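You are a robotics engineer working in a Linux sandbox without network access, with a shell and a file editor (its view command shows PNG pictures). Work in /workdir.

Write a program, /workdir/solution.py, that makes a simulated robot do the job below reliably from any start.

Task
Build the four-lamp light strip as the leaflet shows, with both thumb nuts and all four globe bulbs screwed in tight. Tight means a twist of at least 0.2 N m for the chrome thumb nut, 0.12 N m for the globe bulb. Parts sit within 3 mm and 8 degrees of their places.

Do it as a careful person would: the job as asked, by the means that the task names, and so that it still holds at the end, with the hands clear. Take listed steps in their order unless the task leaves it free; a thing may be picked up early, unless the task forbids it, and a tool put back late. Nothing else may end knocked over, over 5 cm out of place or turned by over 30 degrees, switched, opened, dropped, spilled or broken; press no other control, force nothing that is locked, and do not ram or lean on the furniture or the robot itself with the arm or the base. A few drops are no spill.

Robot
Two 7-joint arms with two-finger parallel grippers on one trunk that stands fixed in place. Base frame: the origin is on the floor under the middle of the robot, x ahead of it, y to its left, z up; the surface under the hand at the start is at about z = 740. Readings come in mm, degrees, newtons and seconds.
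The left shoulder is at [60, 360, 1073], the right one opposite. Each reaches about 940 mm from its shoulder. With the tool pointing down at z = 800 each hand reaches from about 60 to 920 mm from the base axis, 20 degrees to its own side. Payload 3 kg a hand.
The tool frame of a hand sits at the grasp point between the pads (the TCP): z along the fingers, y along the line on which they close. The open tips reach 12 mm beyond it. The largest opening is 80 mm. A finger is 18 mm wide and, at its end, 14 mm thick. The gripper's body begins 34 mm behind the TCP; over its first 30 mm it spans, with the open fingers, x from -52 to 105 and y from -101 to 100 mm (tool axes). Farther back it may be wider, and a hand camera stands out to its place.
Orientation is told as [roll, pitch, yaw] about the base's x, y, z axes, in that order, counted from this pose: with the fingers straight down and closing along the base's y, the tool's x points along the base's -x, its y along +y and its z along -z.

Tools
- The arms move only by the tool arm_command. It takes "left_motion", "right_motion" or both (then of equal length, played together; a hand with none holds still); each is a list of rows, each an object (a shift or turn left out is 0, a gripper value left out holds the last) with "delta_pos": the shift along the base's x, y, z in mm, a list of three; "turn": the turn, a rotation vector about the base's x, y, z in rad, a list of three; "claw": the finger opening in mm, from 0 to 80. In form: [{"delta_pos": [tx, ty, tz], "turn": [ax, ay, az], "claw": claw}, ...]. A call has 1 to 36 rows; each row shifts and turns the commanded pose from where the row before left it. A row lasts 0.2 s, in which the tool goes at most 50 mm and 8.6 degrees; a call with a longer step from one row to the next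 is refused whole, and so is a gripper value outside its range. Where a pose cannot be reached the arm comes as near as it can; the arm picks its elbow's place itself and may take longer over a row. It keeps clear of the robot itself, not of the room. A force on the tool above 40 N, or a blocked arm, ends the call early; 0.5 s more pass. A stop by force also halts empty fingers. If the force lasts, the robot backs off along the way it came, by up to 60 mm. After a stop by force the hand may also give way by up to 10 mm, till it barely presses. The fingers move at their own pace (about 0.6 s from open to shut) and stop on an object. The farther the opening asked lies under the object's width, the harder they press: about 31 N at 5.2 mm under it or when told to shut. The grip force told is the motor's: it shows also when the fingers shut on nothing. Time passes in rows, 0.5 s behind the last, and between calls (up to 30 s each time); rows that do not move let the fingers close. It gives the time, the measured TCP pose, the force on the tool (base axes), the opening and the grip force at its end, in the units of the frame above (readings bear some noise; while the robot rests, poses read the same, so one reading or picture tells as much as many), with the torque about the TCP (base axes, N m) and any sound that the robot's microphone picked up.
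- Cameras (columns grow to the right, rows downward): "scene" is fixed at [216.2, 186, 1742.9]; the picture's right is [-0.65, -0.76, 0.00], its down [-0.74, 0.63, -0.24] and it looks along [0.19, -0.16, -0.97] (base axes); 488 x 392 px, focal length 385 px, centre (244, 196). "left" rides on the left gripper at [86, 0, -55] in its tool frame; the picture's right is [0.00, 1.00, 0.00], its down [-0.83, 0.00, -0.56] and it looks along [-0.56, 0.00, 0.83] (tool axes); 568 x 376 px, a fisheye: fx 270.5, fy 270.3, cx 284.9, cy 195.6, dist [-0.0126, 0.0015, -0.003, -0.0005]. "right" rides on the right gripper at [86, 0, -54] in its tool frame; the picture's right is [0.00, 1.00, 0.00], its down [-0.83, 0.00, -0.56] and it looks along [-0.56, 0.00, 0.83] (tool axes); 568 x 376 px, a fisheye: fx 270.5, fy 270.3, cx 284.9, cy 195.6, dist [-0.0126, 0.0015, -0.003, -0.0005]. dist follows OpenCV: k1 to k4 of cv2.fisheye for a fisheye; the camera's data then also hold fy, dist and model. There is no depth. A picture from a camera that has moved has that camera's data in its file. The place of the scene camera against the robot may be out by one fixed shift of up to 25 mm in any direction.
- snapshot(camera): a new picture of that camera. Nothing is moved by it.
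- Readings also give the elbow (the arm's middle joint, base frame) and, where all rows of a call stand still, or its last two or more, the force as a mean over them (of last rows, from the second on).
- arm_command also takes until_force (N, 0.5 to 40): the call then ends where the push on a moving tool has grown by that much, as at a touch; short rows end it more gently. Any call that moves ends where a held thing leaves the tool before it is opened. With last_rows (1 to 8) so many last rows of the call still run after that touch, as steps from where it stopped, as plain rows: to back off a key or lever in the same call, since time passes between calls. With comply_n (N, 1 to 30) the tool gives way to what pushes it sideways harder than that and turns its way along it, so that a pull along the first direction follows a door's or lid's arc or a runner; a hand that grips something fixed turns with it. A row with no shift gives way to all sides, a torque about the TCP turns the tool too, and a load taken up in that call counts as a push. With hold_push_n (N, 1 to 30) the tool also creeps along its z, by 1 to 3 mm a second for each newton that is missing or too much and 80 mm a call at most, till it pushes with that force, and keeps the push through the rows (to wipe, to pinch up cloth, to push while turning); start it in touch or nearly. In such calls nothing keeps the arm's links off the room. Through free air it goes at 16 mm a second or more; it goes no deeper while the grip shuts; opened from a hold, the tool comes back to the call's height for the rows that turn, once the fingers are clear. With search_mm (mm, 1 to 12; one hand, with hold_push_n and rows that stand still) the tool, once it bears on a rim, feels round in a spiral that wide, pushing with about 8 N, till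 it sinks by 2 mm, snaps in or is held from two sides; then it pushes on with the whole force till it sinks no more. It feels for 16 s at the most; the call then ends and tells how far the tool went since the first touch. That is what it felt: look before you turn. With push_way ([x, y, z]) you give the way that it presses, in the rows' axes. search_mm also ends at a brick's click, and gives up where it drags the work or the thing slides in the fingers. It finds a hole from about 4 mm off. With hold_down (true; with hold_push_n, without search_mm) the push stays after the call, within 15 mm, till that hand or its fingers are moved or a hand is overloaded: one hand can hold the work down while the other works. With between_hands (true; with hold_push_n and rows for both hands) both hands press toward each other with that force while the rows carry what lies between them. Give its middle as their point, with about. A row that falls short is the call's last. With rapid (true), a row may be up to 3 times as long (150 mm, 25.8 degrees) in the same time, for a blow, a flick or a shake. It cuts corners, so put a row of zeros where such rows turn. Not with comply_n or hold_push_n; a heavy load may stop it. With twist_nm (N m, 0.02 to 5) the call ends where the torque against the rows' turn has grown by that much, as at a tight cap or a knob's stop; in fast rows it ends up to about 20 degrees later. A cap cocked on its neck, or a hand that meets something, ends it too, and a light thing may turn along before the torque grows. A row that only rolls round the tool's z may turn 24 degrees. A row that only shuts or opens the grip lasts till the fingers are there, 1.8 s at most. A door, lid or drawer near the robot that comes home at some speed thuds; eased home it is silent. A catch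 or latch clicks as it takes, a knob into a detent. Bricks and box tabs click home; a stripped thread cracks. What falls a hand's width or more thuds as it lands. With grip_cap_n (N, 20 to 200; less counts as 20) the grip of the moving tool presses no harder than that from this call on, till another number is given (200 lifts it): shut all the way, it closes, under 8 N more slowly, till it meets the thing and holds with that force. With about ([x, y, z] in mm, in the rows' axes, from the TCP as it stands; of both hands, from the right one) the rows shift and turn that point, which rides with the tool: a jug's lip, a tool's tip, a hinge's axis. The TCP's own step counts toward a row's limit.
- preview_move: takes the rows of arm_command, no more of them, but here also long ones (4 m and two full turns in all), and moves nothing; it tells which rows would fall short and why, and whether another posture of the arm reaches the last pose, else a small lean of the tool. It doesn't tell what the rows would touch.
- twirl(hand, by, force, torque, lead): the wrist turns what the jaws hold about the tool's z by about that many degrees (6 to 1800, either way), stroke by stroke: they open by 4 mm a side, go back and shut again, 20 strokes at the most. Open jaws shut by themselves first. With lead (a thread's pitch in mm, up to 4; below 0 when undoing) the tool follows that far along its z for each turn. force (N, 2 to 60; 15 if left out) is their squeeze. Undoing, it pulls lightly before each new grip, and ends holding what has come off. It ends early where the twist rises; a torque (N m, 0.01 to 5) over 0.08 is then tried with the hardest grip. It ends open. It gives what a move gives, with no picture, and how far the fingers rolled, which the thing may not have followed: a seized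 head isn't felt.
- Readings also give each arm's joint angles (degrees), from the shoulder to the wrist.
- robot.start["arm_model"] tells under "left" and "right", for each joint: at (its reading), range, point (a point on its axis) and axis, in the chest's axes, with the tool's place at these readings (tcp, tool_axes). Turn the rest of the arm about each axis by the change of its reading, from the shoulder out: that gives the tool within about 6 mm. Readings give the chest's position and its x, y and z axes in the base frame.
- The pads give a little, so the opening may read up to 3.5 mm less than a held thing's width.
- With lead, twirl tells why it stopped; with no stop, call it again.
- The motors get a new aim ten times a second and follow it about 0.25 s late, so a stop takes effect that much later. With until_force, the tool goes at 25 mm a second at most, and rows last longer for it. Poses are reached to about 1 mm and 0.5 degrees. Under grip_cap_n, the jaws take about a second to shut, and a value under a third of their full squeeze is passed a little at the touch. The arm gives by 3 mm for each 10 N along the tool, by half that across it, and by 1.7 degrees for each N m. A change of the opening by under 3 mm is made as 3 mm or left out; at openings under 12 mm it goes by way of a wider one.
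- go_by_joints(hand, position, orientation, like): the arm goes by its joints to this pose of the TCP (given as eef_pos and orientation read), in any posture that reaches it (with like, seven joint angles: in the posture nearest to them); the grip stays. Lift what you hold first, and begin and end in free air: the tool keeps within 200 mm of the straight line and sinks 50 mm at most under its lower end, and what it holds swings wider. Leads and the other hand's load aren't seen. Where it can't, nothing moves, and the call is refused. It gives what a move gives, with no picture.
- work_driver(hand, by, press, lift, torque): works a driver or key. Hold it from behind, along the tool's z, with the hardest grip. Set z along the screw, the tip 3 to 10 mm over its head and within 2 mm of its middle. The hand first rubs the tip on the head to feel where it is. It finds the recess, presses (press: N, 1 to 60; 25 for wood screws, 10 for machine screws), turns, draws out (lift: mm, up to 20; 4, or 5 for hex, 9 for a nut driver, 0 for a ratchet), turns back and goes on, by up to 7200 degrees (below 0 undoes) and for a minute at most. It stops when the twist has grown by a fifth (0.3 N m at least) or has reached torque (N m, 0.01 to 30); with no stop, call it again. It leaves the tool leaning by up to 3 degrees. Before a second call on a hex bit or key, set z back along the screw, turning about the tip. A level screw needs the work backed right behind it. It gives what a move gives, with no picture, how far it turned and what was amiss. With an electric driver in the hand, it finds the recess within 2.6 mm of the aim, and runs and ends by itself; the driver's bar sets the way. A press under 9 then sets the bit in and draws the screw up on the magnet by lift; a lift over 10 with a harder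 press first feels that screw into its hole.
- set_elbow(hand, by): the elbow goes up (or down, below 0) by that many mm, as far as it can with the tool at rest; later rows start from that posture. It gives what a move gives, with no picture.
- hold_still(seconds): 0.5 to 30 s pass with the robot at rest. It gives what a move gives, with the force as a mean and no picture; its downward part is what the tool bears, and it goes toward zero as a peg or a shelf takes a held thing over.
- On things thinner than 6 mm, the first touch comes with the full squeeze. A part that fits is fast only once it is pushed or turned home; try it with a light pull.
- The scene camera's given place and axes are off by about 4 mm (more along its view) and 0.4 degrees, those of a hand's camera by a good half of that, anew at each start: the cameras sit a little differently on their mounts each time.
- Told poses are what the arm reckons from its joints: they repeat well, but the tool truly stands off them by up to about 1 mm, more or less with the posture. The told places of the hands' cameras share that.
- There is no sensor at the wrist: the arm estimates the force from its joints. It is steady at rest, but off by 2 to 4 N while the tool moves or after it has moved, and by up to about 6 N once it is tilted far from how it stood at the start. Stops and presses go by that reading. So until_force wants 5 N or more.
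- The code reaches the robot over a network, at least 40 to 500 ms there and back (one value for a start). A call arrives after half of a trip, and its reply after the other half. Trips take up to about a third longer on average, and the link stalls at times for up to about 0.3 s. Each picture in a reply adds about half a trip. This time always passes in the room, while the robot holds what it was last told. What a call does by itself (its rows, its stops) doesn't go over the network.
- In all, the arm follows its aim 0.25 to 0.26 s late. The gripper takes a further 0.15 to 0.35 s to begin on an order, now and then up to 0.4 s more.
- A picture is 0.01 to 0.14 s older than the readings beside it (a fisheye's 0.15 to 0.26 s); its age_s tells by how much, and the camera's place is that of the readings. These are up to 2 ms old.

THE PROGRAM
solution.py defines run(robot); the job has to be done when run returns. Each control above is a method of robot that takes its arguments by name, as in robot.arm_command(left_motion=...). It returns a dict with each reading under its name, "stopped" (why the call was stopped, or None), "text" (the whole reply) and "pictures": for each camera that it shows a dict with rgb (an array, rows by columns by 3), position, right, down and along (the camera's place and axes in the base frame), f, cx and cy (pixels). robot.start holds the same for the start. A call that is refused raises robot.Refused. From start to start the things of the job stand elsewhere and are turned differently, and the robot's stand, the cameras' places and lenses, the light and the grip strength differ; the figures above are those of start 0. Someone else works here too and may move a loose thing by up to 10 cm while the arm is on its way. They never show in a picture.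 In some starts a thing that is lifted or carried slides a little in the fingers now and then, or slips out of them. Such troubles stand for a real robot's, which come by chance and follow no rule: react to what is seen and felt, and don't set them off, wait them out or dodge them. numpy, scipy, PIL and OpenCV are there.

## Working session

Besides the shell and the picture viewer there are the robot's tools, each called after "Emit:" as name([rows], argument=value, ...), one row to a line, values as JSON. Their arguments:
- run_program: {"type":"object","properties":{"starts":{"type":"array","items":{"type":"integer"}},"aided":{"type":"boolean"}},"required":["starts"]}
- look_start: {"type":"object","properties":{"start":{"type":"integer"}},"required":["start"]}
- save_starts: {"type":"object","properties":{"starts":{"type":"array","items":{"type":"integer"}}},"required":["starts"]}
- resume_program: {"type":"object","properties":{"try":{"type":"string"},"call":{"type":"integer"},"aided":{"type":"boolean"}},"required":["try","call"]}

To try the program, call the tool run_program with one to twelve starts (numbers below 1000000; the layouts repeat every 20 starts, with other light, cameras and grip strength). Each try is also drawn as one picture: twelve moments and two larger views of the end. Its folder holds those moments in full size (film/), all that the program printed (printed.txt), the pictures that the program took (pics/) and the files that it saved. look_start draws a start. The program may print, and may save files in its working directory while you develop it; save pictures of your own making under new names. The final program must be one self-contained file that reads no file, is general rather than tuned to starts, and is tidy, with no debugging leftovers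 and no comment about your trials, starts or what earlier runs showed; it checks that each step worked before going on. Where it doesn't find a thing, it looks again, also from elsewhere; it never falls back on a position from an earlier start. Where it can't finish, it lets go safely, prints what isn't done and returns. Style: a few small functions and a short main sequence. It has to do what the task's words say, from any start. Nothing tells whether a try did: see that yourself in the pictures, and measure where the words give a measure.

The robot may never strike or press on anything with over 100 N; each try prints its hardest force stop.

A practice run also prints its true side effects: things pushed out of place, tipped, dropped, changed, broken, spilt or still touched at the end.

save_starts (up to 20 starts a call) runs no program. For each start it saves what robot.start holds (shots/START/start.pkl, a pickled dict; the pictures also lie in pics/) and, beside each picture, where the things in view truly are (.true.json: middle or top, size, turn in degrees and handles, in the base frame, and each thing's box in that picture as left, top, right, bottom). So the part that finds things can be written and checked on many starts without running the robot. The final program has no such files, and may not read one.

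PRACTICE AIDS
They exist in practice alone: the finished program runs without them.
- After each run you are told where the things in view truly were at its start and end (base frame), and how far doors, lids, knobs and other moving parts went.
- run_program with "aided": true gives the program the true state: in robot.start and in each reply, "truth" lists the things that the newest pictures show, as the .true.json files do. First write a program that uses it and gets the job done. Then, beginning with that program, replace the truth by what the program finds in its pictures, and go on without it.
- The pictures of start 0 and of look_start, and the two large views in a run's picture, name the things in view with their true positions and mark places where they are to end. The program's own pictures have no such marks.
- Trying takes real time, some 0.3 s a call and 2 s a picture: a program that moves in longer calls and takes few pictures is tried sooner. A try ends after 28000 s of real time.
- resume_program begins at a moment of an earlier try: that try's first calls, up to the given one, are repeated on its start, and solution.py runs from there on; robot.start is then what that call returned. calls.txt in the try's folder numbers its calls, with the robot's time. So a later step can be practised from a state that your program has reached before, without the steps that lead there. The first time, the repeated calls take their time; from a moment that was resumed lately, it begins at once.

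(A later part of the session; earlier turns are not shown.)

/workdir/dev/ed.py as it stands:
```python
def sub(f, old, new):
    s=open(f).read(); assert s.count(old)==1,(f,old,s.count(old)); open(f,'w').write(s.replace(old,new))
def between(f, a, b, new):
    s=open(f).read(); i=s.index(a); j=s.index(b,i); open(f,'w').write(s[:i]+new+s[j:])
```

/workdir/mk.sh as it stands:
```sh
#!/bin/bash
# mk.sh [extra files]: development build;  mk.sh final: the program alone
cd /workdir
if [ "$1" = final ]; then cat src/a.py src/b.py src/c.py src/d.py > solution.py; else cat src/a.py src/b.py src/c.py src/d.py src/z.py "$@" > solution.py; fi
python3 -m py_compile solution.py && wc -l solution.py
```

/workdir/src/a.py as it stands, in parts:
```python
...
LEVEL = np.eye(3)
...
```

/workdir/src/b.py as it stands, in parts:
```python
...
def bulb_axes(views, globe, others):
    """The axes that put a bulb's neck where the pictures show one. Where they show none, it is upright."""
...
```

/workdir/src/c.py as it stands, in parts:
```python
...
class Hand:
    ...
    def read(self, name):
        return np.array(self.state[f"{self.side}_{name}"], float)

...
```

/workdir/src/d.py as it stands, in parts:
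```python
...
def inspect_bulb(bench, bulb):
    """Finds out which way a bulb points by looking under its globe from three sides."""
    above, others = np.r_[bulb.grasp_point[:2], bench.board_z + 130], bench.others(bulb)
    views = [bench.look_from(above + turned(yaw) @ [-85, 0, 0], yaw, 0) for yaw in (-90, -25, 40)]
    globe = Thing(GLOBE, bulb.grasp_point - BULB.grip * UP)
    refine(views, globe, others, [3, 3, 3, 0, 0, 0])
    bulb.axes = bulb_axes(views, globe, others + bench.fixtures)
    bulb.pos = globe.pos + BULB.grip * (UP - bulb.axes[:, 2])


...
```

Emit:
run_program(starts=[3,4,7,9], aided=true)

```text
start 3: the program ran to its end; ended at 2475 s after 1547 calls; force stops 0; side effects: none; picture: runs/045_start3/film.png
truly, at the start (base frame, mm): porcelain lampholder middle [333.0, 220.0, 775.0], turned -90.0 degrees; brass lamp sleeve middle [397.0, 222.0, 764.0], turned -90.0 degrees; porcelain lampholder middle [333.0, 155.0, 775.0], turned -90.0 degrees; brass lamp sleeve middle [397.0, 155.0, 764.0], turned -90.0 degrees; porcelain lampholder middle [333.0, -55.0, 775.0], turned -90.0 degrees; brass lamp sleeve middle [397.0, -55.0, 764.0], turned -90.0 degrees; porcelain lampholder middle [333.0, -120.0, 775.0], turned -90.0 degrees; brass lamp sleeve middle [397.0, -122.0, 764.0], turned -90.0 degrees; black spacer middle [333.0, 85.0, 762.0], turned -90.0 degrees; black spacer middle [333.0, 15.0, 762.0], turned -90.0 degrees; chrome lamp cover middle [573.0, 50.0, 762.0], turned -90.0 degrees; chrome thumb nut middle [397.0, 85.0, 761.0], turned -90.0 degrees; chrome thumb nut middle [397.0, 15.0, 761.0], turned -90.0 degrees; globe bulb middle [335.0, 295.0, 789.0], turned -90.0 degrees; globe bulb middle [419.0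, 295.0, 789.0], turned -90.0 degrees; globe bulb middle [335.0, -195.0, 789.0], turned -90.0 degrees
truly, at the end (base frame, mm): porcelain lampholder middle [487.0, 206.0, 779.0], turned 180.0 degrees; brass lamp sleeve middle [397.0, 221.0, 764.0], turned -90.0 degrees; porcelain lampholder middle [486.0, 101.0, 779.0], turned -90.0 degrees; brass lamp sleeve middle [397.0, 154.0, 764.0], turned -90.0 degrees; porcelain lampholder middle [486.0, -4.0, 779.0], turned -90.0 degrees; brass lamp sleeve middle [397.0, -56.0, 764.0], turned -90.0 degrees; porcelain lampholder middle [486.0, -109.0, 779.0], turned 0.0 degrees; brass lamp sleeve middle [397.0, -123.0, 764.0], turned -90.0 degrees; black spacer middle [487.0, 153.0, 766.0], turned -135.0 degrees; black spacer middle [487.0, -56.0, 766.0], turned -138.0 degrees; chrome lamp cover middle [573.0, 43.0, 762.0], turned -90.0 degrees; chrome thumb nut middle [397.0, 84.0, 761.0], turned -90.0 degrees; chrome thumb nut middle [397.0, 14.0, 761.0], turned -90.0 degrees; globe bulb middle [335.0, 294.0, 789.0], turned -90.0 degrees; globe bulb middle [335.0, -196.0, 789.0], turned -90.0 degrees; globe bulb middle [419.0, -196.0, 789.0], turned -90.0 degrees
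247 DROPPED cover across 0.79 [503.11  49.09 832.4 ]
258 FOUND AGAIN cover [564.66  49.59 751.22] yaw 90.28 tilt 0.0 TRUE [565.0, 49.0, 762.0] foot 752.0 yaw -90.0 tilt 180
437 FOUND AGAIN cover [573.08  45.99 748.15] yaw 90.06 tilt 0.0 TRUE [573.0, 45.0, 762.0] foot 752.0 yaw -90.0 tilt 180
437 SET ASIDE
656 FOUND AGAIN cover [574.88  48.09 744.62] yaw 89.88 tilt 1.4 TRUE [573.0, 52.0, 762.0] foot 752.0 yaw -90.0 tilt 180
656 SET ASIDE
893 FOUND AGAIN cover [573.69  52.18 748.05] yaw 89.80 tilt 0.0 TRUE [573.0, 51.0, 762.0] foot 752.0 yaw -90.0 tilt 180
893 SET ASIDE
1140 FOUND AGAIN cover [573.54  40.99 748.51] yaw 90.31 tilt 0.0 TRUE [573.0, 42.0, 762.0] foot 752.0 yaw -90.0 tilt 180
1140 SET ASIDE
1336 FOUND AGAIN cover [572.85  45.12 748.12] yaw 89.91 tilt 0.0 TRUE [572.0, 45.0, 762.0] foot 752.0 yaw -90.0 tilt 180
1336 SET ASIDE
1530 FOUND AGAIN cover [572.73  64.7  748.54] yaw 89.71 tilt 0.0 TRUE [573.0, 64.0, 762.0] foot 752.0 yaw -90.0 tilt 180
1530 SET ASIDE
1736 FOUND AGAIN cover [575.75  42.46 742.32] yaw 89.75 tilt 2.1 TRUE [573.0, 46.0, 762.0] foot 752.0 yaw -90.0 tilt 180
1736 SET ASIDE
1934 FOUND AGAIN cover [574.84  48.96 739.22] yaw 90.07 tilt 0.0 TRUE [572.0, 56.0, 762.0] foot 752.0 yaw -90.0 tilt 180
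1934 SET ASIDE
1982 FOUND AGAIN cover [572.28  55.22 751.22] yaw 90.18 tilt 0.0 TRUE [572.0, 56.0, 762.0] foot 752.0 yaw -90.0 tilt 180
2232 FOUND AGAIN cover [575.27  45.02 743.47] yaw 89.80 tilt 2.2 TRUE [573.0, 49.0, 762.0] foot 752.0 yaw -90.0 tilt 180
2232 SET ASIDE
2447 FOUND AGAIN cover [572.7   44.98 748.41] yaw 90.19 tilt 0.0 TRUE [573.0, 43.0, 762.0] foot 752.0 yaw -90.0 tilt 180
2447 SET ASIDE
2447 FAILED a cover doesn't go into its place

start 4: the program ran to its end; ended at 1516 s after 723 calls; force stops 0; side effects: none; picture: runs/045_start4/film.png
truly, at the start (base frame, mm): porcelain lampholder middle [333.0, 220.0, 775.0], turned -90.0 degrees; brass lamp sleeve middle [397.0, 222.0, 764.0], turned -90.0 degrees; porcelain lampholder middle [333.0, 155.0, 775.0], turned -90.0 degrees; brass lamp sleeve middle [397.0, 155.0, 764.0], turned -90.0 degrees; porcelain lampholder middle [333.0, -55.0, 775.0], turned -90.0 degrees; brass lamp sleeve middle [397.0, -55.0, 764.0], turned -90.0 degrees; porcelain lampholder middle [333.0, -120.0, 775.0], turned -90.0 degrees; brass lamp sleeve middle [397.0, -122.0, 764.0], turned -90.0 degrees; black spacer middle [333.0, 85.0, 762.0], turned -90.0 degrees; black spacer middle [333.0, 15.0, 762.0], turned -90.0 degrees; chrome lamp cover middle [573.0, 50.0, 762.0], turned -90.0 degrees; chrome thumb nut middle [397.0, 85.0, 761.0], turned -90.0 degrees; chrome thumb nut middle [397.0, 15.0, 761.0], turned -90.0 degrees; globe bulb middle [335.0, 295.0, 789.0], turned -90.0 degrees; globe bulb middle [419.0, 295.0, 789.0], turned -90.0 degrees; globe bulb middle [335.0, -195.0, 789.0], turned -90.0 degrees
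truly, at the end (base frame, mm): porcelain lampholder middle [485.0, 207.0, 779.0], turned 180.0 degrees; brass lamp sleeve middle [484.0, 207.0, 791.0], turned -68.0 degrees; brass lamp sleeve middle [484.0, 102.0, 791.0], turned -84.0 degrees; brass lamp sleeve middle [485.0, -3.0, 791.0], turned -69.0 degrees; brass lamp sleeve middle [485.0, -108.0, 791.0], turned -9.0 degrees; chrome lamp cover middle [484.0, 50.0, 768.0], turned -90.0 degrees; chrome thumb nut middle [485.0, 155.0, 794.0], turned -68.0 degrees; chrome thumb nut middle [485.0, -55.0, 794.0], turned -113.0 degrees; globe bulb middle [485.0, -108.0, 820.0], turned -91.0 degrees; globe bulb middle [484.0, 102.0, 820.0], turned -91.0 degrees; globe bulb middle [297.0, 487.0, 760.0], turned -85.0 degrees; globe bulb middle [484.0, -3.0, 820.0], turned -94.0 degrees
269   reply [573.2  49.4 804.8] 48.0 stopped in row 5 (left hand): the held thing left the tool; the commanded pose is now the measured one
282 FOUND AGAIN cover [572.6   49.43 751.19] yaw 89.85 tilt 0.0 TRUE [573.0, 50.0, 762.0] foot 752.0 yaw -90.0 tilt 0
360 DROPPED thumb nut up 0.77 [396.    14.39 812.24]
371 FOUND AGAIN thumb nut [396.17  15.15 751.19] yaw 0.19 tilt 0.0 TRUE [397.0, 15.0, 761.0] foot 752.0 yaw -83.0 tilt 0
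426 DROPPED thumb nut up 0.91 [396.2   84.44 817.91]
436 FOUND AGAIN thumb nut [396.73  83.08 751.19] yaw 0.59 tilt 0.0 TRUE [397.0, 84.0, 761.0] foot 752.0 yaw -98.0 tilt 0
624 DROPPED bulb across 0.41 [ 445.78 -116.3   890.5 ]
690 FOUND AGAIN bulb [ 255.55 -121.18  743.56] yaw 0.00 tilt 50.0 mid [ 284.2  -121.18  767.6 ] TRUE [335.0, -195.0, 789.0] foot 752.0 yaw -90.0 tilt 0
694 IN THE WAY bulb [ 332.59 -195.29  751.19] yaw 0.26 tilt 0.0
764 FOUND AGAIN bulb [352.5  501.03 745.57] yaw 0.00 tilt 68.0 mid [387.18 501.03 759.58] TRUE [388.0, 501.0, 760.0] foot 722.0 yaw -89.0 tilt 66
764 SET ASIDE
852 FOUND AGAIN bulb [424.35 496.86 745.39] yaw 2.50 tilt 68.0 mid [458.99 498.37 759.4 ] TRUE [388.0, 501.0, 760.0] foot 722.0 yaw -89.0 tilt 66
852 SET ASIDE
1030 DROPPED bulb across 0.23 [433.87 250.22 890.9 ]
1060 FOUND AGAIN bulb [433.53 250.81 751.1 ] yaw 0.00 tilt 0.0 TRUE [434.0, 251.0, 789.0] foot 752.0 yaw -90.0 tilt 0
1200 DROPPED bulb up 0.75 [334.75 294.84 877.16]
1231 FOUND AGAIN bulb [333.92 294.37 751.04] yaw 0.00 tilt 0.0 TRUE [334.0, 294.0, 789.0] foot 752.0 yaw -90.0 tilt 0
1436 FOUND AGAIN bulb [355.85 494.93 745.49] yaw 7.50 tilt 68.0 mid [390.23 499.46 759.5 ] TRUE [391.0, 500.0, 760.0] foot 720.0 yaw -84.0 tilt 66
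1436 SET ASIDE
1459 DROPPED bulb up 0.72 [402.03 501.13 855.12]
1491 FOUND AGAIN bulb [262.03 481.29 745.61] yaw 10.00 tilt 68.0 mid [296.17 487.31 759.61] TRUE [297.0, 487.0, 760.0] foot 718.0 yaw -85.0 tilt 66
1513   reply [308.8 488.7 852.9] 64.0 left hand out of reach, approached as far as the arm can: row 1 (row 1: the arm would meet the robot's body; short by 6.0 mm and 0.0 degrees)
1513 FAILED the arm was stopped on its way

start 7: the program ran to its end; ended at 2622 s after 1676 calls; force stops 0; side effects: none; picture: runs/045_start7/film.png
truly, at the start (base frame, mm): porcelain lampholder middle [333.0, 220.0, 775.0], turned -90.0 degrees; brass lamp sleeve middle [397.0, 222.0, 764.0], turned -90.0 degrees; porcelain lampholder middle [333.0, 155.0, 775.0], turned -90.0 degrees; brass lamp sleeve middle [397.0, 155.0, 764.0], turned -90.0 degrees; porcelain lampholder middle [333.0, -55.0, 775.0], turned -90.0 degrees; brass lamp sleeve middle [397.0, -55.0, 764.0], turned -90.0 degrees; porcelain lampholder middle [333.0, -120.0, 775.0], turned -90.0 degrees; brass lamp sleeve middle [397.0, -122.0, 764.0], turned -90.0 degrees; black spacer middle [333.0, 85.0, 762.0], turned -90.0 degrees; black spacer middle [333.0, 15.0, 762.0], turned -90.0 degrees; chrome lamp cover middle [573.0, 50.0, 762.0], turned -90.0 degrees; chrome thumb nut middle [397.0, 85.0, 761.0], turned -90.0 degrees; chrome thumb nut middle [397.0, 15.0, 761.0], turned -90.0 degrees; globe bulb middle [335.0, 295.0, 789.0], turned -90.0 degrees; globe bulb middle [419.0, 295.0, 789.0], turned -90.0 degrees; globe bulb middle [335.0, -195.0, 789.0], turned -90.0 degrees
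truly, at the end (base frame, mm): porcelain lampholder middle [486.0, 206.0, 779.0], turned 180.0 degrees; brass lamp sleeve middle [398.0, 222.0, 764.0], turned -90.0 degrees; porcelain lampholder middle [486.0, 101.0, 779.0], turned -90.0 degrees; brass lamp sleeve middle [397.0, 155.0, 764.0], turned -90.0 degrees; porcelain lampholder middle [486.0, -4.0, 779.0], turned -90.0 degrees; brass lamp sleeve middle [397.0, -55.0, 764.0], turned -90.0 degrees; porcelain lampholder middle [486.0, -109.0, 779.0], turned 0.0 degrees; brass lamp sleeve middle [397.0, -122.0, 764.0], turned -90.0 degrees; black spacer middle [487.0, 154.0, 766.0], turned -46.0 degrees; black spacer middle [486.0, -56.0, 766.0], turned -46.0 degrees; chrome lamp cover middle [573.0, 50.0, 762.0], turned -90.0 degrees; chrome thumb nut middle [397.0, 85.0, 761.0], turned -90.0 degrees; chrome thumb nut middle [397.0, 15.0, 761.0], turned -90.0 degrees; globe bulb middle [336.0, 295.0, 789.0], turned -90.0 degrees; globe bulb middle [420.0, 294.0, 789.0], turned -90.0 degrees; globe bulb middle [335.0, -195.0, 789.0], turned -90.0 degrees
266 DROPPED cover across 0.71 [510.5   49.78 833.  ]
278 FOUND AGAIN cover [565.42  52.18 751.19] yaw 90.10 tilt 0.0 TRUE [565.0, 51.0, 762.0] foot 752.0 yaw -90.0 tilt 180
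471 FOUND AGAIN cover [577.11  48.6  742.34] yaw 89.98 tilt 1.9 TRUE [573.0, 54.0, 762.0] foot 752.0 yaw -90.0 tilt 180
471 SET ASIDE
669 FOUND AGAIN cover [573.18  38.85 748.06] yaw 89.81 tilt 0.0 TRUE [572.0, 38.0, 762.0] foot 752.0 yaw -90.0 tilt 180
669 SET ASIDE
880 FOUND AGAIN cover [573.63  67.89 747.91] yaw 90.03 tilt 0.0 TRUE [573.0, 66.0, 762.0] foot 752.0 yaw -90.0 tilt 180
880 SET ASIDE
1108 FOUND AGAIN cover [573.26  64.1  746.72] yaw 90.05 tilt 2.6 TRUE [573.0, 64.0, 762.0] foot 752.0 yaw -90.0 tilt 180
1108 SET ASIDE
1306 FOUND AGAIN cover [572.34  62.9  746.58] yaw 90.08 tilt 2.9 TRUE [572.0, 63.0, 762.0] foot 752.0 yaw -90.0 tilt 180
1306 SET ASIDE
1552 FOUND AGAIN cover [576.39  51.2  742.5 ] yaw 89.78 tilt 1.9 TRUE [573.0, 55.0, 762.0] foot 752.0 yaw -90.0 tilt 180
1552 SET ASIDE
1760 FOUND AGAIN cover [574.28  56.6  747.05] yaw 90.00 tilt 0.0 TRUE [573.0, 59.0, 762.0] foot 752.0 yaw -90.0 tilt 180
1760 SET ASIDE
1967 FOUND AGAIN cover [576.04  50.17 743.88] yaw 89.83 tilt 1.4 TRUE [573.0, 54.0, 762.0] foot 752.0 yaw -90.0 tilt 180
1967 SET ASIDE
2170 FOUND AGAIN cover [573.53  61.61 751.19] yaw 89.90 tilt 0.0 TRUE [573.0, 64.0, 762.0] foot 752.0 yaw -90.0 tilt 180
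2170 SET ASIDE
2367 FOUND AGAIN cover [573.87  56.98 751.19] yaw 90.23 tilt 0.0 TRUE [573.0, 59.0, 762.0] foot 752.0 yaw -90.0 tilt 180
2367 SET ASIDE
2595 FOUND AGAIN cover [574.4   50.99 747.68] yaw 89.67 tilt 0.0 TRUE [573.0, 50.0, 762.0] foot 752.0 yaw -90.0 tilt 180
2595 SET ASIDE
2595 FAILED a cover doesn't go into its place

start 9: the program ran to its end; ended at 3116 s after 1366 calls; force stops 5, the hardest at 44 N; side effects: none; picture: runs/045_start9/film.png
truly, at the start (base frame, mm): porcelain lampholder middle [333.0, 220.0, 775.0], turned -90.0 degrees; brass lamp sleeve middle [397.0, 222.0, 764.0], turned -90.0 degrees; porcelain lampholder middle [333.0, 155.0, 775.0], turned -90.0 degrees; brass lamp sleeve middle [397.0, 155.0, 764.0], turned -90.0 degrees; porcelain lampholder middle [333.0, -55.0, 775.0], turned -90.0 degrees; brass lamp sleeve middle [397.0, -55.0, 764.0], turned -90.0 degrees; porcelain lampholder middle [333.0, -120.0, 775.0], turned -90.0 degrees; brass lamp sleeve middle [397.0, -122.0, 764.0], turned -90.0 degrees; black spacer middle [333.0, 85.0, 762.0], turned -90.0 degrees; black spacer middle [333.0, 15.0, 762.0], turned -90.0 degrees; chrome lamp cover middle [573.0, 50.0, 762.0], turned -90.0 degrees; chrome thumb nut middle [397.0, 85.0, 761.0], turned -90.0 degrees; chrome thumb nut middle [397.0, 15.0, 761.0], turned -90.0 degrees; globe bulb middle [335.0, 295.0, 789.0], turned -90.0 degrees; globe bulb middle [419.0, 295.0, 789.0], turned -90.0 degrees; globe bulb middle [335.0, -195.0, 789.0], turned -90.0 degrees
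truly, at the end (base frame, mm): porcelain lampholder middle [486.0, 207.0, 779.0], turned -90.0 degrees; brass lamp sleeve middle [487.0, 102.0, 791.0], turned -53.0 degrees; porcelain lampholder middle [486.0, 102.0, 779.0], turned -92.0 degrees; brass lamp sleeve middle [487.0, 207.0, 791.0], turned -105.0 degrees; brass lamp sleeve middle [487.0, -3.0, 791.0], turned -74.0 degrees; brass lamp sleeve middle [486.0, -107.0, 791.0], turned -10.0 degrees; chrome lamp cover middle [486.0, 49.0, 768.0], turned -90.0 degrees; chrome thumb nut middle [487.0, 155.0, 794.0], turned 20.0 degrees; chrome thumb nut middle [486.0, -55.0, 794.0], turned -51.0 degrees; globe bulb middle [486.0, -107.0, 820.0], turned 24.0 degrees; globe bulb middle [486.0, 102.0, 820.0], turned 120.0 degrees; globe bulb middle [362.0, 358.0, 760.0], turned -82.0 degrees; globe bulb middle [486.0, -3.0, 820.0], turned -76.0 degrees; lamp parts board middle [456.0, 51.0, 755.0], turned -90.0 degrees; lamp back pan middle [486.0, 50.0, 772.0], turned -90.0 degrees
id [471.46 414.99 759.1 ] TRUE [471.0, 415.0, 760.0] foot 713.0 yaw 60.0 tilt 66
1623 SET ASIDE
1706 FOUND AGAIN bulb [414.36 456.81 747.13] yaw 5.00 tilt 70.0 mid [449.36 459.87 759.92] TRUE [449.0, 461.0, 760.0] foot 713.0 yaw 110.0 tilt 66
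1706 SET ASIDE
1876 DROPPED bulb across 0.02 [340.27 287.23 902.3 ]
1955 FOUND AGAIN bulb [343.84 505.95 723.91] yaw -105.00 tilt 36.0 mid [338.15 484.72 754.17] TRUE [338.0, 489.0, 760.0] foot 714.0 yaw -51.0 tilt 66
2055 FOUND AGAIN bulb [431.14 491.07 745.35] yaw 10.00 tilt 68.0 mid [465.29 497.09 759.36] TRUE [465.0, 498.0, 760.0] foot 714.0 yaw 59.0 tilt 66
2055 SET ASIDE
2284 FOUND AGAIN bulb [355.61 495.72 743.7 ] yaw 5.00 tilt 66.0 mid [389.64 498.7  758.92] TRUE [390.0, 499.0, 760.0] foot 716.0 yaw -78.0 tilt 66
2284 SET ASIDE
2317 DROPPED bulb across 0.48 [441.34 359.62 890.42]
2354 FOUND AGAIN bulb [327.29 357.83 745.39] yaw 0.00 tilt 68.0 mid [361.96 357.83 759.4 ] TRUE [362.0, 358.0, 760.0] foot 717.0 yaw -82.0 tilt 66
2429 FOUND AGAIN bulb [327.38 357.81 745.16] yaw 0.00 tilt 68.0 mid [362.06 357.81 759.17] TRUE [362.0, 358.0, 760.0] foot 717.0 yaw -82.0 tilt 66
2503 FOUND AGAIN bulb [327.95 355.89 743.89] yaw 2.50 tilt 66.0 mid [362.08 357.38 759.1 ] TRUE [362.0, 358.0, 760.0] foot 717.0 yaw -82.0 tilt 66
2579 FOUND AGAIN bulb [327.92 355.97 743.82] yaw 2.50 tilt 66.0 mid [362.06 357.46 759.03] TRUE [362.0, 358.0, 760.0] foot 717.0 yaw -82.0 tilt 66
2654 FOUND AGAIN bulb [328.67 355.77 742.21] yaw 2.50 tilt 64.0 mid [362.25 357.24 758.6 ] TRUE [362.0, 358.0, 760.0] foot 717.0 yaw -82.0 tilt 66
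2729 FOUND AGAIN bulb [328.7  355.8  742.14] yaw 2.50 tilt 64.0 mid [362.28 357.27 758.53] TRUE [362.0, 358.0, 760.0] foot 717.0 yaw -82.0 tilt 66
2805 FOUND AGAIN bulb [327.4  355.69 745.43] yaw 2.50 tilt 68.0 mid [362.04 357.21 759.44] TRUE [362.0, 358.0, 760.0] foot 717.0 yaw -82.0 tilt 66
2880 FOUND AGAIN bulb [327.98 355.79 744.07] yaw 2.50 tilt 66.0 mid [362.11 357.28 759.28] TRUE [362.0, 358.0, 760.0] foot 717.0 yaw -82.0 tilt 66
2955 FOUND AGAIN bulb [328.08 355.87 743.72] yaw 2.50 tilt 66.0 mid [362.22 357.36 758.93] TRUE [362.0, 358.0, 760.0] foot 717.0 yaw -82.0 tilt 66
3032 FOUND AGAIN bulb [327.41 355.96 745.38] yaw 2.50 tilt 68.0 mid [362.06 357.47 759.39] TRUE [362.0, 358.0, 760.0] foot 717.0 yaw -82.0 tilt 66
3110 FOUND AGAIN bulb [327.68 355.92 744.12] yaw 2.50 tilt 66.0 mid [361.81 357.41 759.33] TRUE [362.0, 358.0, 760.0] foot 717.0 yaw -82.0 tilt 66
3110 FAILED a bulb doesn't go into its place
```

```bash
cd /workdir; for f in runs/*/log.txt; do awk -v f=$f '/  hold /{h=$0} /  lower /{l=$0} /held thing left/{print f; print "   ",substr(h,1,60); print "   ",substr($0,1,110); n=1; next} n&&/FOUND AGAIN/{print "   ",substr($0,1,170); n=0}' $f; done; awk '$1>=2340 && $1<=2440' runs/045_start9/log.txt | grep -v "follow\|search" | cut -c1-250
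```

```text
runs/021_start4/log.txt
     509.0   hold 58.0 [-0.2  -0.03 14.8 ]
     511.3   reply [574.2  46.9 831.8] 44.3 stopped in row 7 (left hand): the held thing left the tool; the comman
     523.2 FOUND AGAIN cover [574.44  46.01 751.5 ] yaw 89.98 tilt 0.0 TRUE [575.0, 47.0, 762.0] foot 752.0 yaw -90.0 tilt 0
runs/022_start17/log.txt
     685.2   hold 32.1 [ 0.66  0.03 20.73]
     688.0   reply [397.1 -55.9 838.2] 0.0 stopped in row 7 (left hand): the held thing left the tool; the command
     698.1 FOUND AGAIN sleeve [359.33 -43.82 766.38] yaw 40.87 tilt 89.5 TRUE [370.0, -47.0, 768.0] foot 745.0 yaw -108.0 tilt 90
runs/025_start3/log.txt
     390.5   hold 21.8 [-35.99  -0.05   2.31]
     398.8   reply [318.3 -53.7 845.8] 0.0 stopped in row 9 (left hand): the held thing left the tool; the command
     408.3 FOUND AGAIN lampholder [342.36 -65.5  751.42] yaw 64.24 tilt 0.0 TRUE [343.0, -65.0, 775.0] foot 752.0 yaw -26.0 tilt 0
runs/025_start3/log.txt
     476.2   hold 22.1 [-0.31  0.   35.58]
     477.5   reply [332.1 219.  827.5] 0.0 stopped in row 5 (left hand): the held thing left the tool; the command
     487.6 FOUND AGAIN lampholder [332.98 220.1  751.42] yaw 89.70 tilt 0.0 TRUE [333.0, 220.0, 775.0] foot 752.0 yaw -90.0 tilt 0
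runs/035_start23/log.txt
      90.2   hold 23.0 [ 0.24  0.   39.76]
      94.2   reply [444.9 -16.8 830.2] 0.0 stopped in row 7 (left hand): the held thing left the tool; the command
     105.5 FOUND AGAIN lampholder [399.3  -23.65 764.3 ] yaw -134.93 tilt 92.1 mid [414.23  -6.7  763.46] 
runs/035_start35/log.txt
     844.3   hold 32.4 [-0.15 -0.   20.46]
     846.5   reply [ 396.5 -123.1  830.7] 0.0 stopped in row 7 (left hand): the held thing left the tool; the comm
     857.8 FOUND AGAIN sleeve [ 397.61 -122.14  750.44] yaw -39.21 tilt 0.0 
runs/035_start35/log.txt
    1280.9   hold 49.5 [ 0.04 -0.   49.16]
    1284.5   reply [335.1 293.9 851.9] 8.6 stopped in row 6 (left hand): the held thing left the tool; the command
    1314.9 FOUND AGAIN bulb [335.7  290.13 750.92] yaw 0.00 tilt 0.0 
runs/038_start35/log.txt
     164.8   hold 22.2 [ 0.24  0.   39.81]
     166.6   reply [332.8 220.2 829.3] 0.0 stopped in row 4 (left hand): the held thing left the tool; the command
     177.2 FOUND AGAIN lampholder [331.73 220.51 750.49] yaw 0.92 tilt 0.0 
runs/038_start35/log.txt
     723.3   hold 32.4 [ 0.33  0.   20.21]
     725.6   reply [396.  -55.  828.3] 0.0 stopped in row 7 (left hand): the held thing left the tool; the command
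     735.8 FOUND AGAIN sleeve [394.8  -55.33 750.49] yaw 20.48 tilt 0.0 
runs/038_start41/log.txt
     818.7   hold 32.0 [-0.05  0.   20.72]
     821.4   reply [397.8 222.8 839.3] 0.0 stopped in row 7 (left hand): the held thing left the tool; the command
     834.5 FOUND AGAIN sleeve [397.67 221.24 752.28] yaw 1.10 tilt 0.0 
runs/043_start5/log.txt
    1930.3   hold 32.1 [ 0.13  0.   20.5 ]
    1932.5   reply [ 396.9 -122.7  808.1] 0.0 stopped in row 4 (left hand): the held thing left the tool; the comm
    1948.3 FOUND AGAIN sleeve [ 397.47 -121.56  750.8 ] yaw -81.77 tilt 0.0 TRUE [398.0, -122.0, 764.0] foot 752.0 yaw -95.0 tilt 0
runs/045_start4/log.txt
     267.3   hold 58.0 [ 0.01  0.   15.91]
     268.9   reply [573.2  49.4 804.8] 48.0 stopped in row 5 (left hand): the held thing left the tool; the comman
     281.6 FOUND AGAIN cover [572.6   49.43 751.19] yaw 89.85 tilt 0.0 TRUE [573.0, 50.0, 762.0] foot 752.0 yaw -90.0 tilt 0
2343.4 look 213 [373.3 442.8 880.5] [  0.3   0.  -90.2] cmd [373.53 442.87 880.86] [-90.08   0.     0.12]
2348.6 look 214 [322.  344.8 880.2] [  0.    0.1 -24.9] cmd [322.12 344.84 880.74] [-24.96   0.04   0.  ]
2353.7 look 215 [332.5 269.6 880.4] [-0.3  0.1 39.9] cmd [332.28 269.48 880.82] [39.96  0.04 -0.12]
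2353.7   inspected bulb [327.29 357.83 745.39] yaw 0.00 tilt 68.0 mid [361.96 357.83 759.4 ] [0.93 0.   0.37] TRUE [362.0, 358.0, 760.0] foot 717.0 yaw -82.0 tilt 66
2353.7 FOUND AGAIN bulb [327.29 357.83 745.39] yaw 0.00 tilt 68.0 mid [361.96 357.83 759.4 ] TRUE [362.0, 358.0, 760.0] foot 717.0 yaw -82.0 tilt 66
2363.2   joints [  2.1  15.6  31.4 119.8 -10.9  47.4  40.1] UNWOUND
2367.7 look 216 [486.1 205.5 855.3] [0.  0.1 0.1] cmd [485.73 205.71 855.18] [0.04 0.04 0.  ]
2367.7   sight lampholder [486.26 206.23 755.1 ] yaw -0.28 tilt 0.0 TRUE [486.0, 207.0, 779.0] foot 756.0 yaw -90.0 tilt 0
2367.7   handiest 1 (array([375.69, 362.9 , 764.12]), array([-180.47,    0.  ,    0.  ]), 64) -1.8
2377.3 look 217 [377.1 361.6 854.4] [  0.    0.  179.8] cmd [377.1 361.6 854.4] [-180.2    0.     0. ]
2377.3   measure True bulb [327.6  357.82 745.39] yaw 0.06 tilt 68.0 mid [362.28 357.86 759.4 ] [0.91 1.  ] TRUE [362.0, 358.0, 760.0] foot 717.0 yaw -82.0 tilt 66
2380.8 look 218 [373.8 361.7 813.2] [  0.    0.  179.8] cmd [373.99 361.76 813.07] [-180.2    0.     0. ]
2380.8   measure True bulb [327.78 357.81 745.39] yaw -0.03 tilt 68.0 mid [362.45 357.79 759.4 ] [0.92 1.  ] TRUE [362.0, 358.0, 760.0] foot 717.0 yaw -82.0 tilt 66
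2385.7   lower 764.1 False [373.8 361.4 783.3] F [-0.6 -0.5  0.1] stopped in row 12 (left hand): the force on the tool passed its limit at 40 N (the readings are from after the
2395.8 look 219 [410.4 421.1 881. ] [ 0.1 14.9 -0.3] cmd [410.4 421.1 881. ] [-0.3 14.9  0.1]
2399.3 look 220 [409.  292.9 881.1] [-0.3 15.2 -0.3] cmd [409.6  292.83 881.1 ] [-0.12 15.08 -0.12]
2404.6 look 221 [370.7 317.2 881. ] [  0.1  14.9 -89.9] cmd [370.28 317.55 881.06] [-89.96  14.96   0.04]
2418.4 look 222 [373.5 443.  880.6] [ -0.2   0.3 -89.9] cmd [373.51 442.91 880.9 ] [-89.96   0.12  -0.08]
2423.5 look 223 [322.7 344.6 881.6] [ -0.1   0.1 -25.1] cmd [322.32 344.73 881.3 ] [-25.04   0.04  -0.04]
2428.6 look 224 [332.8 270.  881. ] [ 0.1 -0.1 39.9] cmd [332.32 269.61 881.06] [39.96 -0.04  0.04]
2428.6   inspected bulb [327.38 357.81 745.16] yaw 0.00 tilt 68.0 mid [362.06 357.81 759.17] [0.93 0.   0.37] TRUE [362.0, 358.0, 760.0] foot 717.0 yaw -82.0 tilt 66
2428.6 FOUND AGAIN bulb [327.38 357.81 745.16] yaw 0.00 tilt 68.0 mid [362.06 357.81 759.17] TRUE [362.0, 358.0, 760.0] foot 717.0 yaw -82.0 tilt 66
2437.9   joints [  2.3  15.7  31.1 119.6 -10.9  47.3  39.9] UNWOUND
```

```bash
cd /workdir; grep -E "FOUND|DROPPED|ASIDE|reply|WAY|FAILED|DONE bulb|inserted" runs/045_start9/log.txt | awk '$1>550 && $1<2400' | cut -c1-200; echo;  awk '$1>=1400' runs/045_start4/log.txt | grep -v "follow\|search" | cut -c1-220 | tail -22
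```

```text
 561.3 FOUND AGAIN thumb nut [414.09 131.69 770.33] yaw 139.44 tilt 179.4 mid [414.   131.71 761.19] TRUE [414.0, 132.0, 761.0] foot 752.0 yaw -123.0 tilt 180
 561.3 IN THE WAY sleeve [397.02 154.46 751.1 ] yaw 0.60 tilt 0.0
 620.3 FOUND AGAIN sleeve [390.68 499.3  739.1 ] yaw 60.14 tilt 0.0 TRUE [391.0, 500.0, 752.0] foot 740.0 yaw -59.0 tilt 0
 620.3 SET ASIDE
 677.1 FOUND AGAIN thumb nut [436.92 546.51 750.32] yaw 68.32 tilt 90.1 mid [428.36 543.3  750.31] TRUE [427.0, 543.0, 752.0] foot 735.0 yaw 110.0 tilt 90
 677.1 SET ASIDE
 717.1 FOUND AGAIN thumb nut [436.94 546.68 749.67] yaw 44.61 tilt 90.2 mid [428.47 543.25 749.65] TRUE [427.0, 543.0, 752.0] foot 735.0 yaw 110.0 tilt 90
 757.5 FOUND AGAIN thumb nut [436.94 546.78 749.98] yaw 45.13 tilt 90.1 mid [428.42 543.49 749.96] TRUE [427.0, 543.0, 752.0] foot 735.0 yaw 110.0 tilt 90
 816.7 FOUND AGAIN thumb nut [440.35 562.57 739.1 ] yaw 0.50 tilt 0.0 TRUE [441.0, 564.0, 749.0] foot 740.0 yaw 34.0 tilt 0
 816.7 SET ASIDE
 863.1   inserted True
 898.2   inserted True
 936.3   inserted True
 977.1   inserted True
1019.3   inserted True
1053.8 DROPPED bulb across 0.53 [453.93 -95.04 891.  ]
1125.5 FOUND AGAIN bulb [ 281.99 -148.39  744.18] yaw 40.00 tilt 50.0 mid [ 303.93 -129.98  768.22] TRUE [335.0, -195.0, 789.0] foot 752.0 yaw -90.0 tilt 0
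1131.5 IN THE WAY bulb [ 333.11 -195.12  751.1 ] yaw 0.06 tilt 0.0
1211.7 FOUND AGAIN bulb [354.18 501.01 743.85] yaw 0.00 tilt 66.0 mid [388.35 501.01 759.07] TRUE [388.0, 501.0, 760.0] foot 716.0 yaw -83.0 tilt 66
1211.7 SET ASIDE
1313.4 FOUND AGAIN bulb [446.33 396.09 745.6 ] yaw 2.50 tilt 68.0 mid [480.97 397.6  759.61] TRUE [419.0, 295.0, 789.0] foot 752.0 yaw -90.0 tilt 0
1313.4 SET ASIDE
1353.8   inserted True
1353.8 DONE bulb -52.5 real 381s
1499.0 DROPPED bulb up 0.80 [419.38 294.26 872.34]
1534.4 FOUND AGAIN bulb [468.51 287.22 790.61] yaw 172.50 tilt 78.0 mid [432.24 292.   798.39] TRUE [420.0, 294.0, 790.0] foot 752.0 yaw -90.0 tilt 0
1622.9 FOUND AGAIN bulb [447.3  439.15 743.89] yaw -45.00 tilt 66.0 mid [471.46 414.99 759.1 ] TRUE [471.0, 415.0, 760.0] foot 713.0 yaw 60.0 tilt 66
1622.9 SET ASIDE
1706.0 FOUND AGAIN bulb [414.36 456.81 747.13] yaw 5.00 tilt 70.0 mid [449.36 459.87 759.92] TRUE [449.0, 461.0, 760.0] foot 713.0 yaw 110.0 tilt 66
1706.0 SET ASIDE
1745.3   inserted True
1745.3 DONE bulb 52.5 real 324s
1876.3 DROPPED bulb across 0.02 [340.27 287.23 902.3 ]
1955.2 FOUND AGAIN bulb [343.84 505.95 723.91] yaw -105.00 tilt 36.0 mid [338.15 484.72 754.17] TRUE [338.0, 489.0, 760.0] foot 714.0 yaw -51.0 tilt 66
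2054.7 FOUND AGAIN bulb [431.14 491.07 745.35] yaw 10.00 tilt 68.0 mid [465.29 497.09 759.36] TRUE [465.0, 498.0, 760.0] foot 714.0 yaw 59.0 tilt 66
2054.7 SET ASIDE
2105.5   inserted True
2105.5 DONE bulb -157.5 real 281s
2284.4 FOUND AGAIN bulb [355.61 495.72 743.7 ] yaw 5.00 tilt 66.0 mid [389.64 498.7  758.92] TRUE [390.0, 499.0, 760.0] foot 716.0 yaw -78.0 tilt 66
2284.4 SET ASIDE
2317.1 DROPPED bulb across 0.48 [441.34 359.62 890.42]
2353.7 FOUND AGAIN bulb [327.29 357.83 745.39] yaw 0.00 tilt 68.0 mid [361.96 357.83 759.4 ] TRUE [362.0, 358.0, 760.0] foot 717.0 yaw -82.0 tilt 66

1447.4 look 150 [402.4 500.6 813.5] [ 0.1 57.1  7.4] cmd [402.24 500.9  813.18] [ 7.41 57.04  0.04]
1447.4   measure True bulb [356.08 495.01 745.49] yaw 7.65 tilt 68.0 mid [390.44 499.62 759.5 ] [0.69 1.  ] TRUE [391.0, 500.0, 760.0] foot 720.0 yaw -84.0 tilt 66
1452.6   lower 764.2 True [402.2 501.1 764. ] F [-1.6 -1.9  1.2] 
1454.4   hold 49.1 [ 9.65  0.12 49.17]
1454.4   handiest 18 (array([484.09, 208.04, 840.3 ]), array([  0.12, -10.9 ,  -0.14]), 61) 17.4
1458.8 DROPPED bulb up 0.72 [402.03 501.13 855.12]
1462.4 look 151 [430.9 564.8 881.3] [ 0.  15.2  0.2] cmd [430.81 564.57 881.24] [ 0.08 15.08  0.  ]
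1464.9 look 152 [431.1 434.  880.9] [ 0.  15.2  0.2] cmd [430.89 434.25 881.08] [ 0.08 15.08  0.  ]
1469.2 look 153 [390.5 458.8 881.4] [  0.   14.9 -90.2] cmd [390.65 459.17 881.28] [-90.08  14.96   0.  ]
1482.7 look 154 [307.4 574.  880.4] [  0.3   0.1 -90. ] cmd [307.65 574.14 880.88] [-90.     0.04   0.12]
1486.9 look 155 [322.3 346.1 881. ] [ -0.1  -0.3 -25. ] cmd [322.8  346.07 881.12] [-25.    -0.12  -0.04]
1491.0 look 156 [329.6 293.6 881.1] [ 0.  -0.2 39.8] cmd [329.86 293.62 881.16] [39.92 -0.08  0.  ]
1491.0   inspected bulb [262.03 481.29 745.61] yaw 10.00 tilt 68.0 mid [296.17 487.31 759.61] [0.91 0.16 0.37] TRUE [297.0, 487.0, 760.0] foot 718.0 yaw -85.0 tilt 66
1491.0 FOUND AGAIN bulb [262.03 481.29 745.61] yaw 10.00 tilt 68.0 mid [296.17 487.31 759.61] TRUE [297.0, 487.0, 760.0] foot 718.0 yaw -85.0 tilt 66
1499.3   joints [  1.6  15.   31.9 120.7 -10.9  46.9  40.1] UNWOUND
1503.5 look 157 [483.4 208.2 854.9] [0.1 0.1 0. ] cmd [483.71 208.1  855.08] [0.   0.04 0.04]
1503.5   sight lampholder [483.82 206.06 755.19] yaw -89.80 tilt 0.0 TRUE [485.0, 207.0, 779.0] foot 756.0 yaw 180.0 tilt 0
1503.5   handiest 0 (array([307.64, 487.44, 764.34]), array([-170.01,    0.  ,    0.  ]), 64) 72.6
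1511.3 look 158 [308.9 488.8 854.9] [   0.1    0.5 -169.9] cmd [308.9 488.8 854.9] [-169.9    0.5    0.1]
1511.3   measure True bulb [262.64 481.28 745.61] yaw 9.86 tilt 68.0 mid [296.8  487.22 759.61] [0.91 1.  ] TRUE [297.0, 487.0, 760.0] foot 718.0 yaw -85.0 tilt 66
1512.7   reply [308.8 488.7 852.9] 64.0 left hand out of reach, approached as far as the arm can: row 1 (row 1: the arm would meet the robot's body; short by 6.0 mm and 0.0 degrees)
1512.7 FAILED the arm was stopped on its way
```

```bash
cd /workdir; python3 - <<'E'
exec(open('dev/ed.py').read())
D='src/d.py'
sub(D,'''    bulb.axes = bulb_axes(views, globe, others + bench.fixtures)
''','''    stands = abs(globe.pos[2] - bench.board_z) < 2.5
    bulb.axes = LEVEL if stands else bulb_axes(views, globe, others + bench.fixtures)
''')
sub(D,'''"""Finds out which way a bulb points by looking under its globe from three sides."""''','''"""Finds out which way a bulb points: from the height of its globe, or by looking under it from three sides."""''')
E
awk 'length>120{print FILENAME": "FNR": "length}' src/[a-d].py; ./mk.sh; rm -rf src_046; cp -r src src_046; df -h /workdir | tail -1; du -sh runs
```

```text
1205 solution.py
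/dev/vda        252G  6.7G   75G   9% /
5.2G	runs
```

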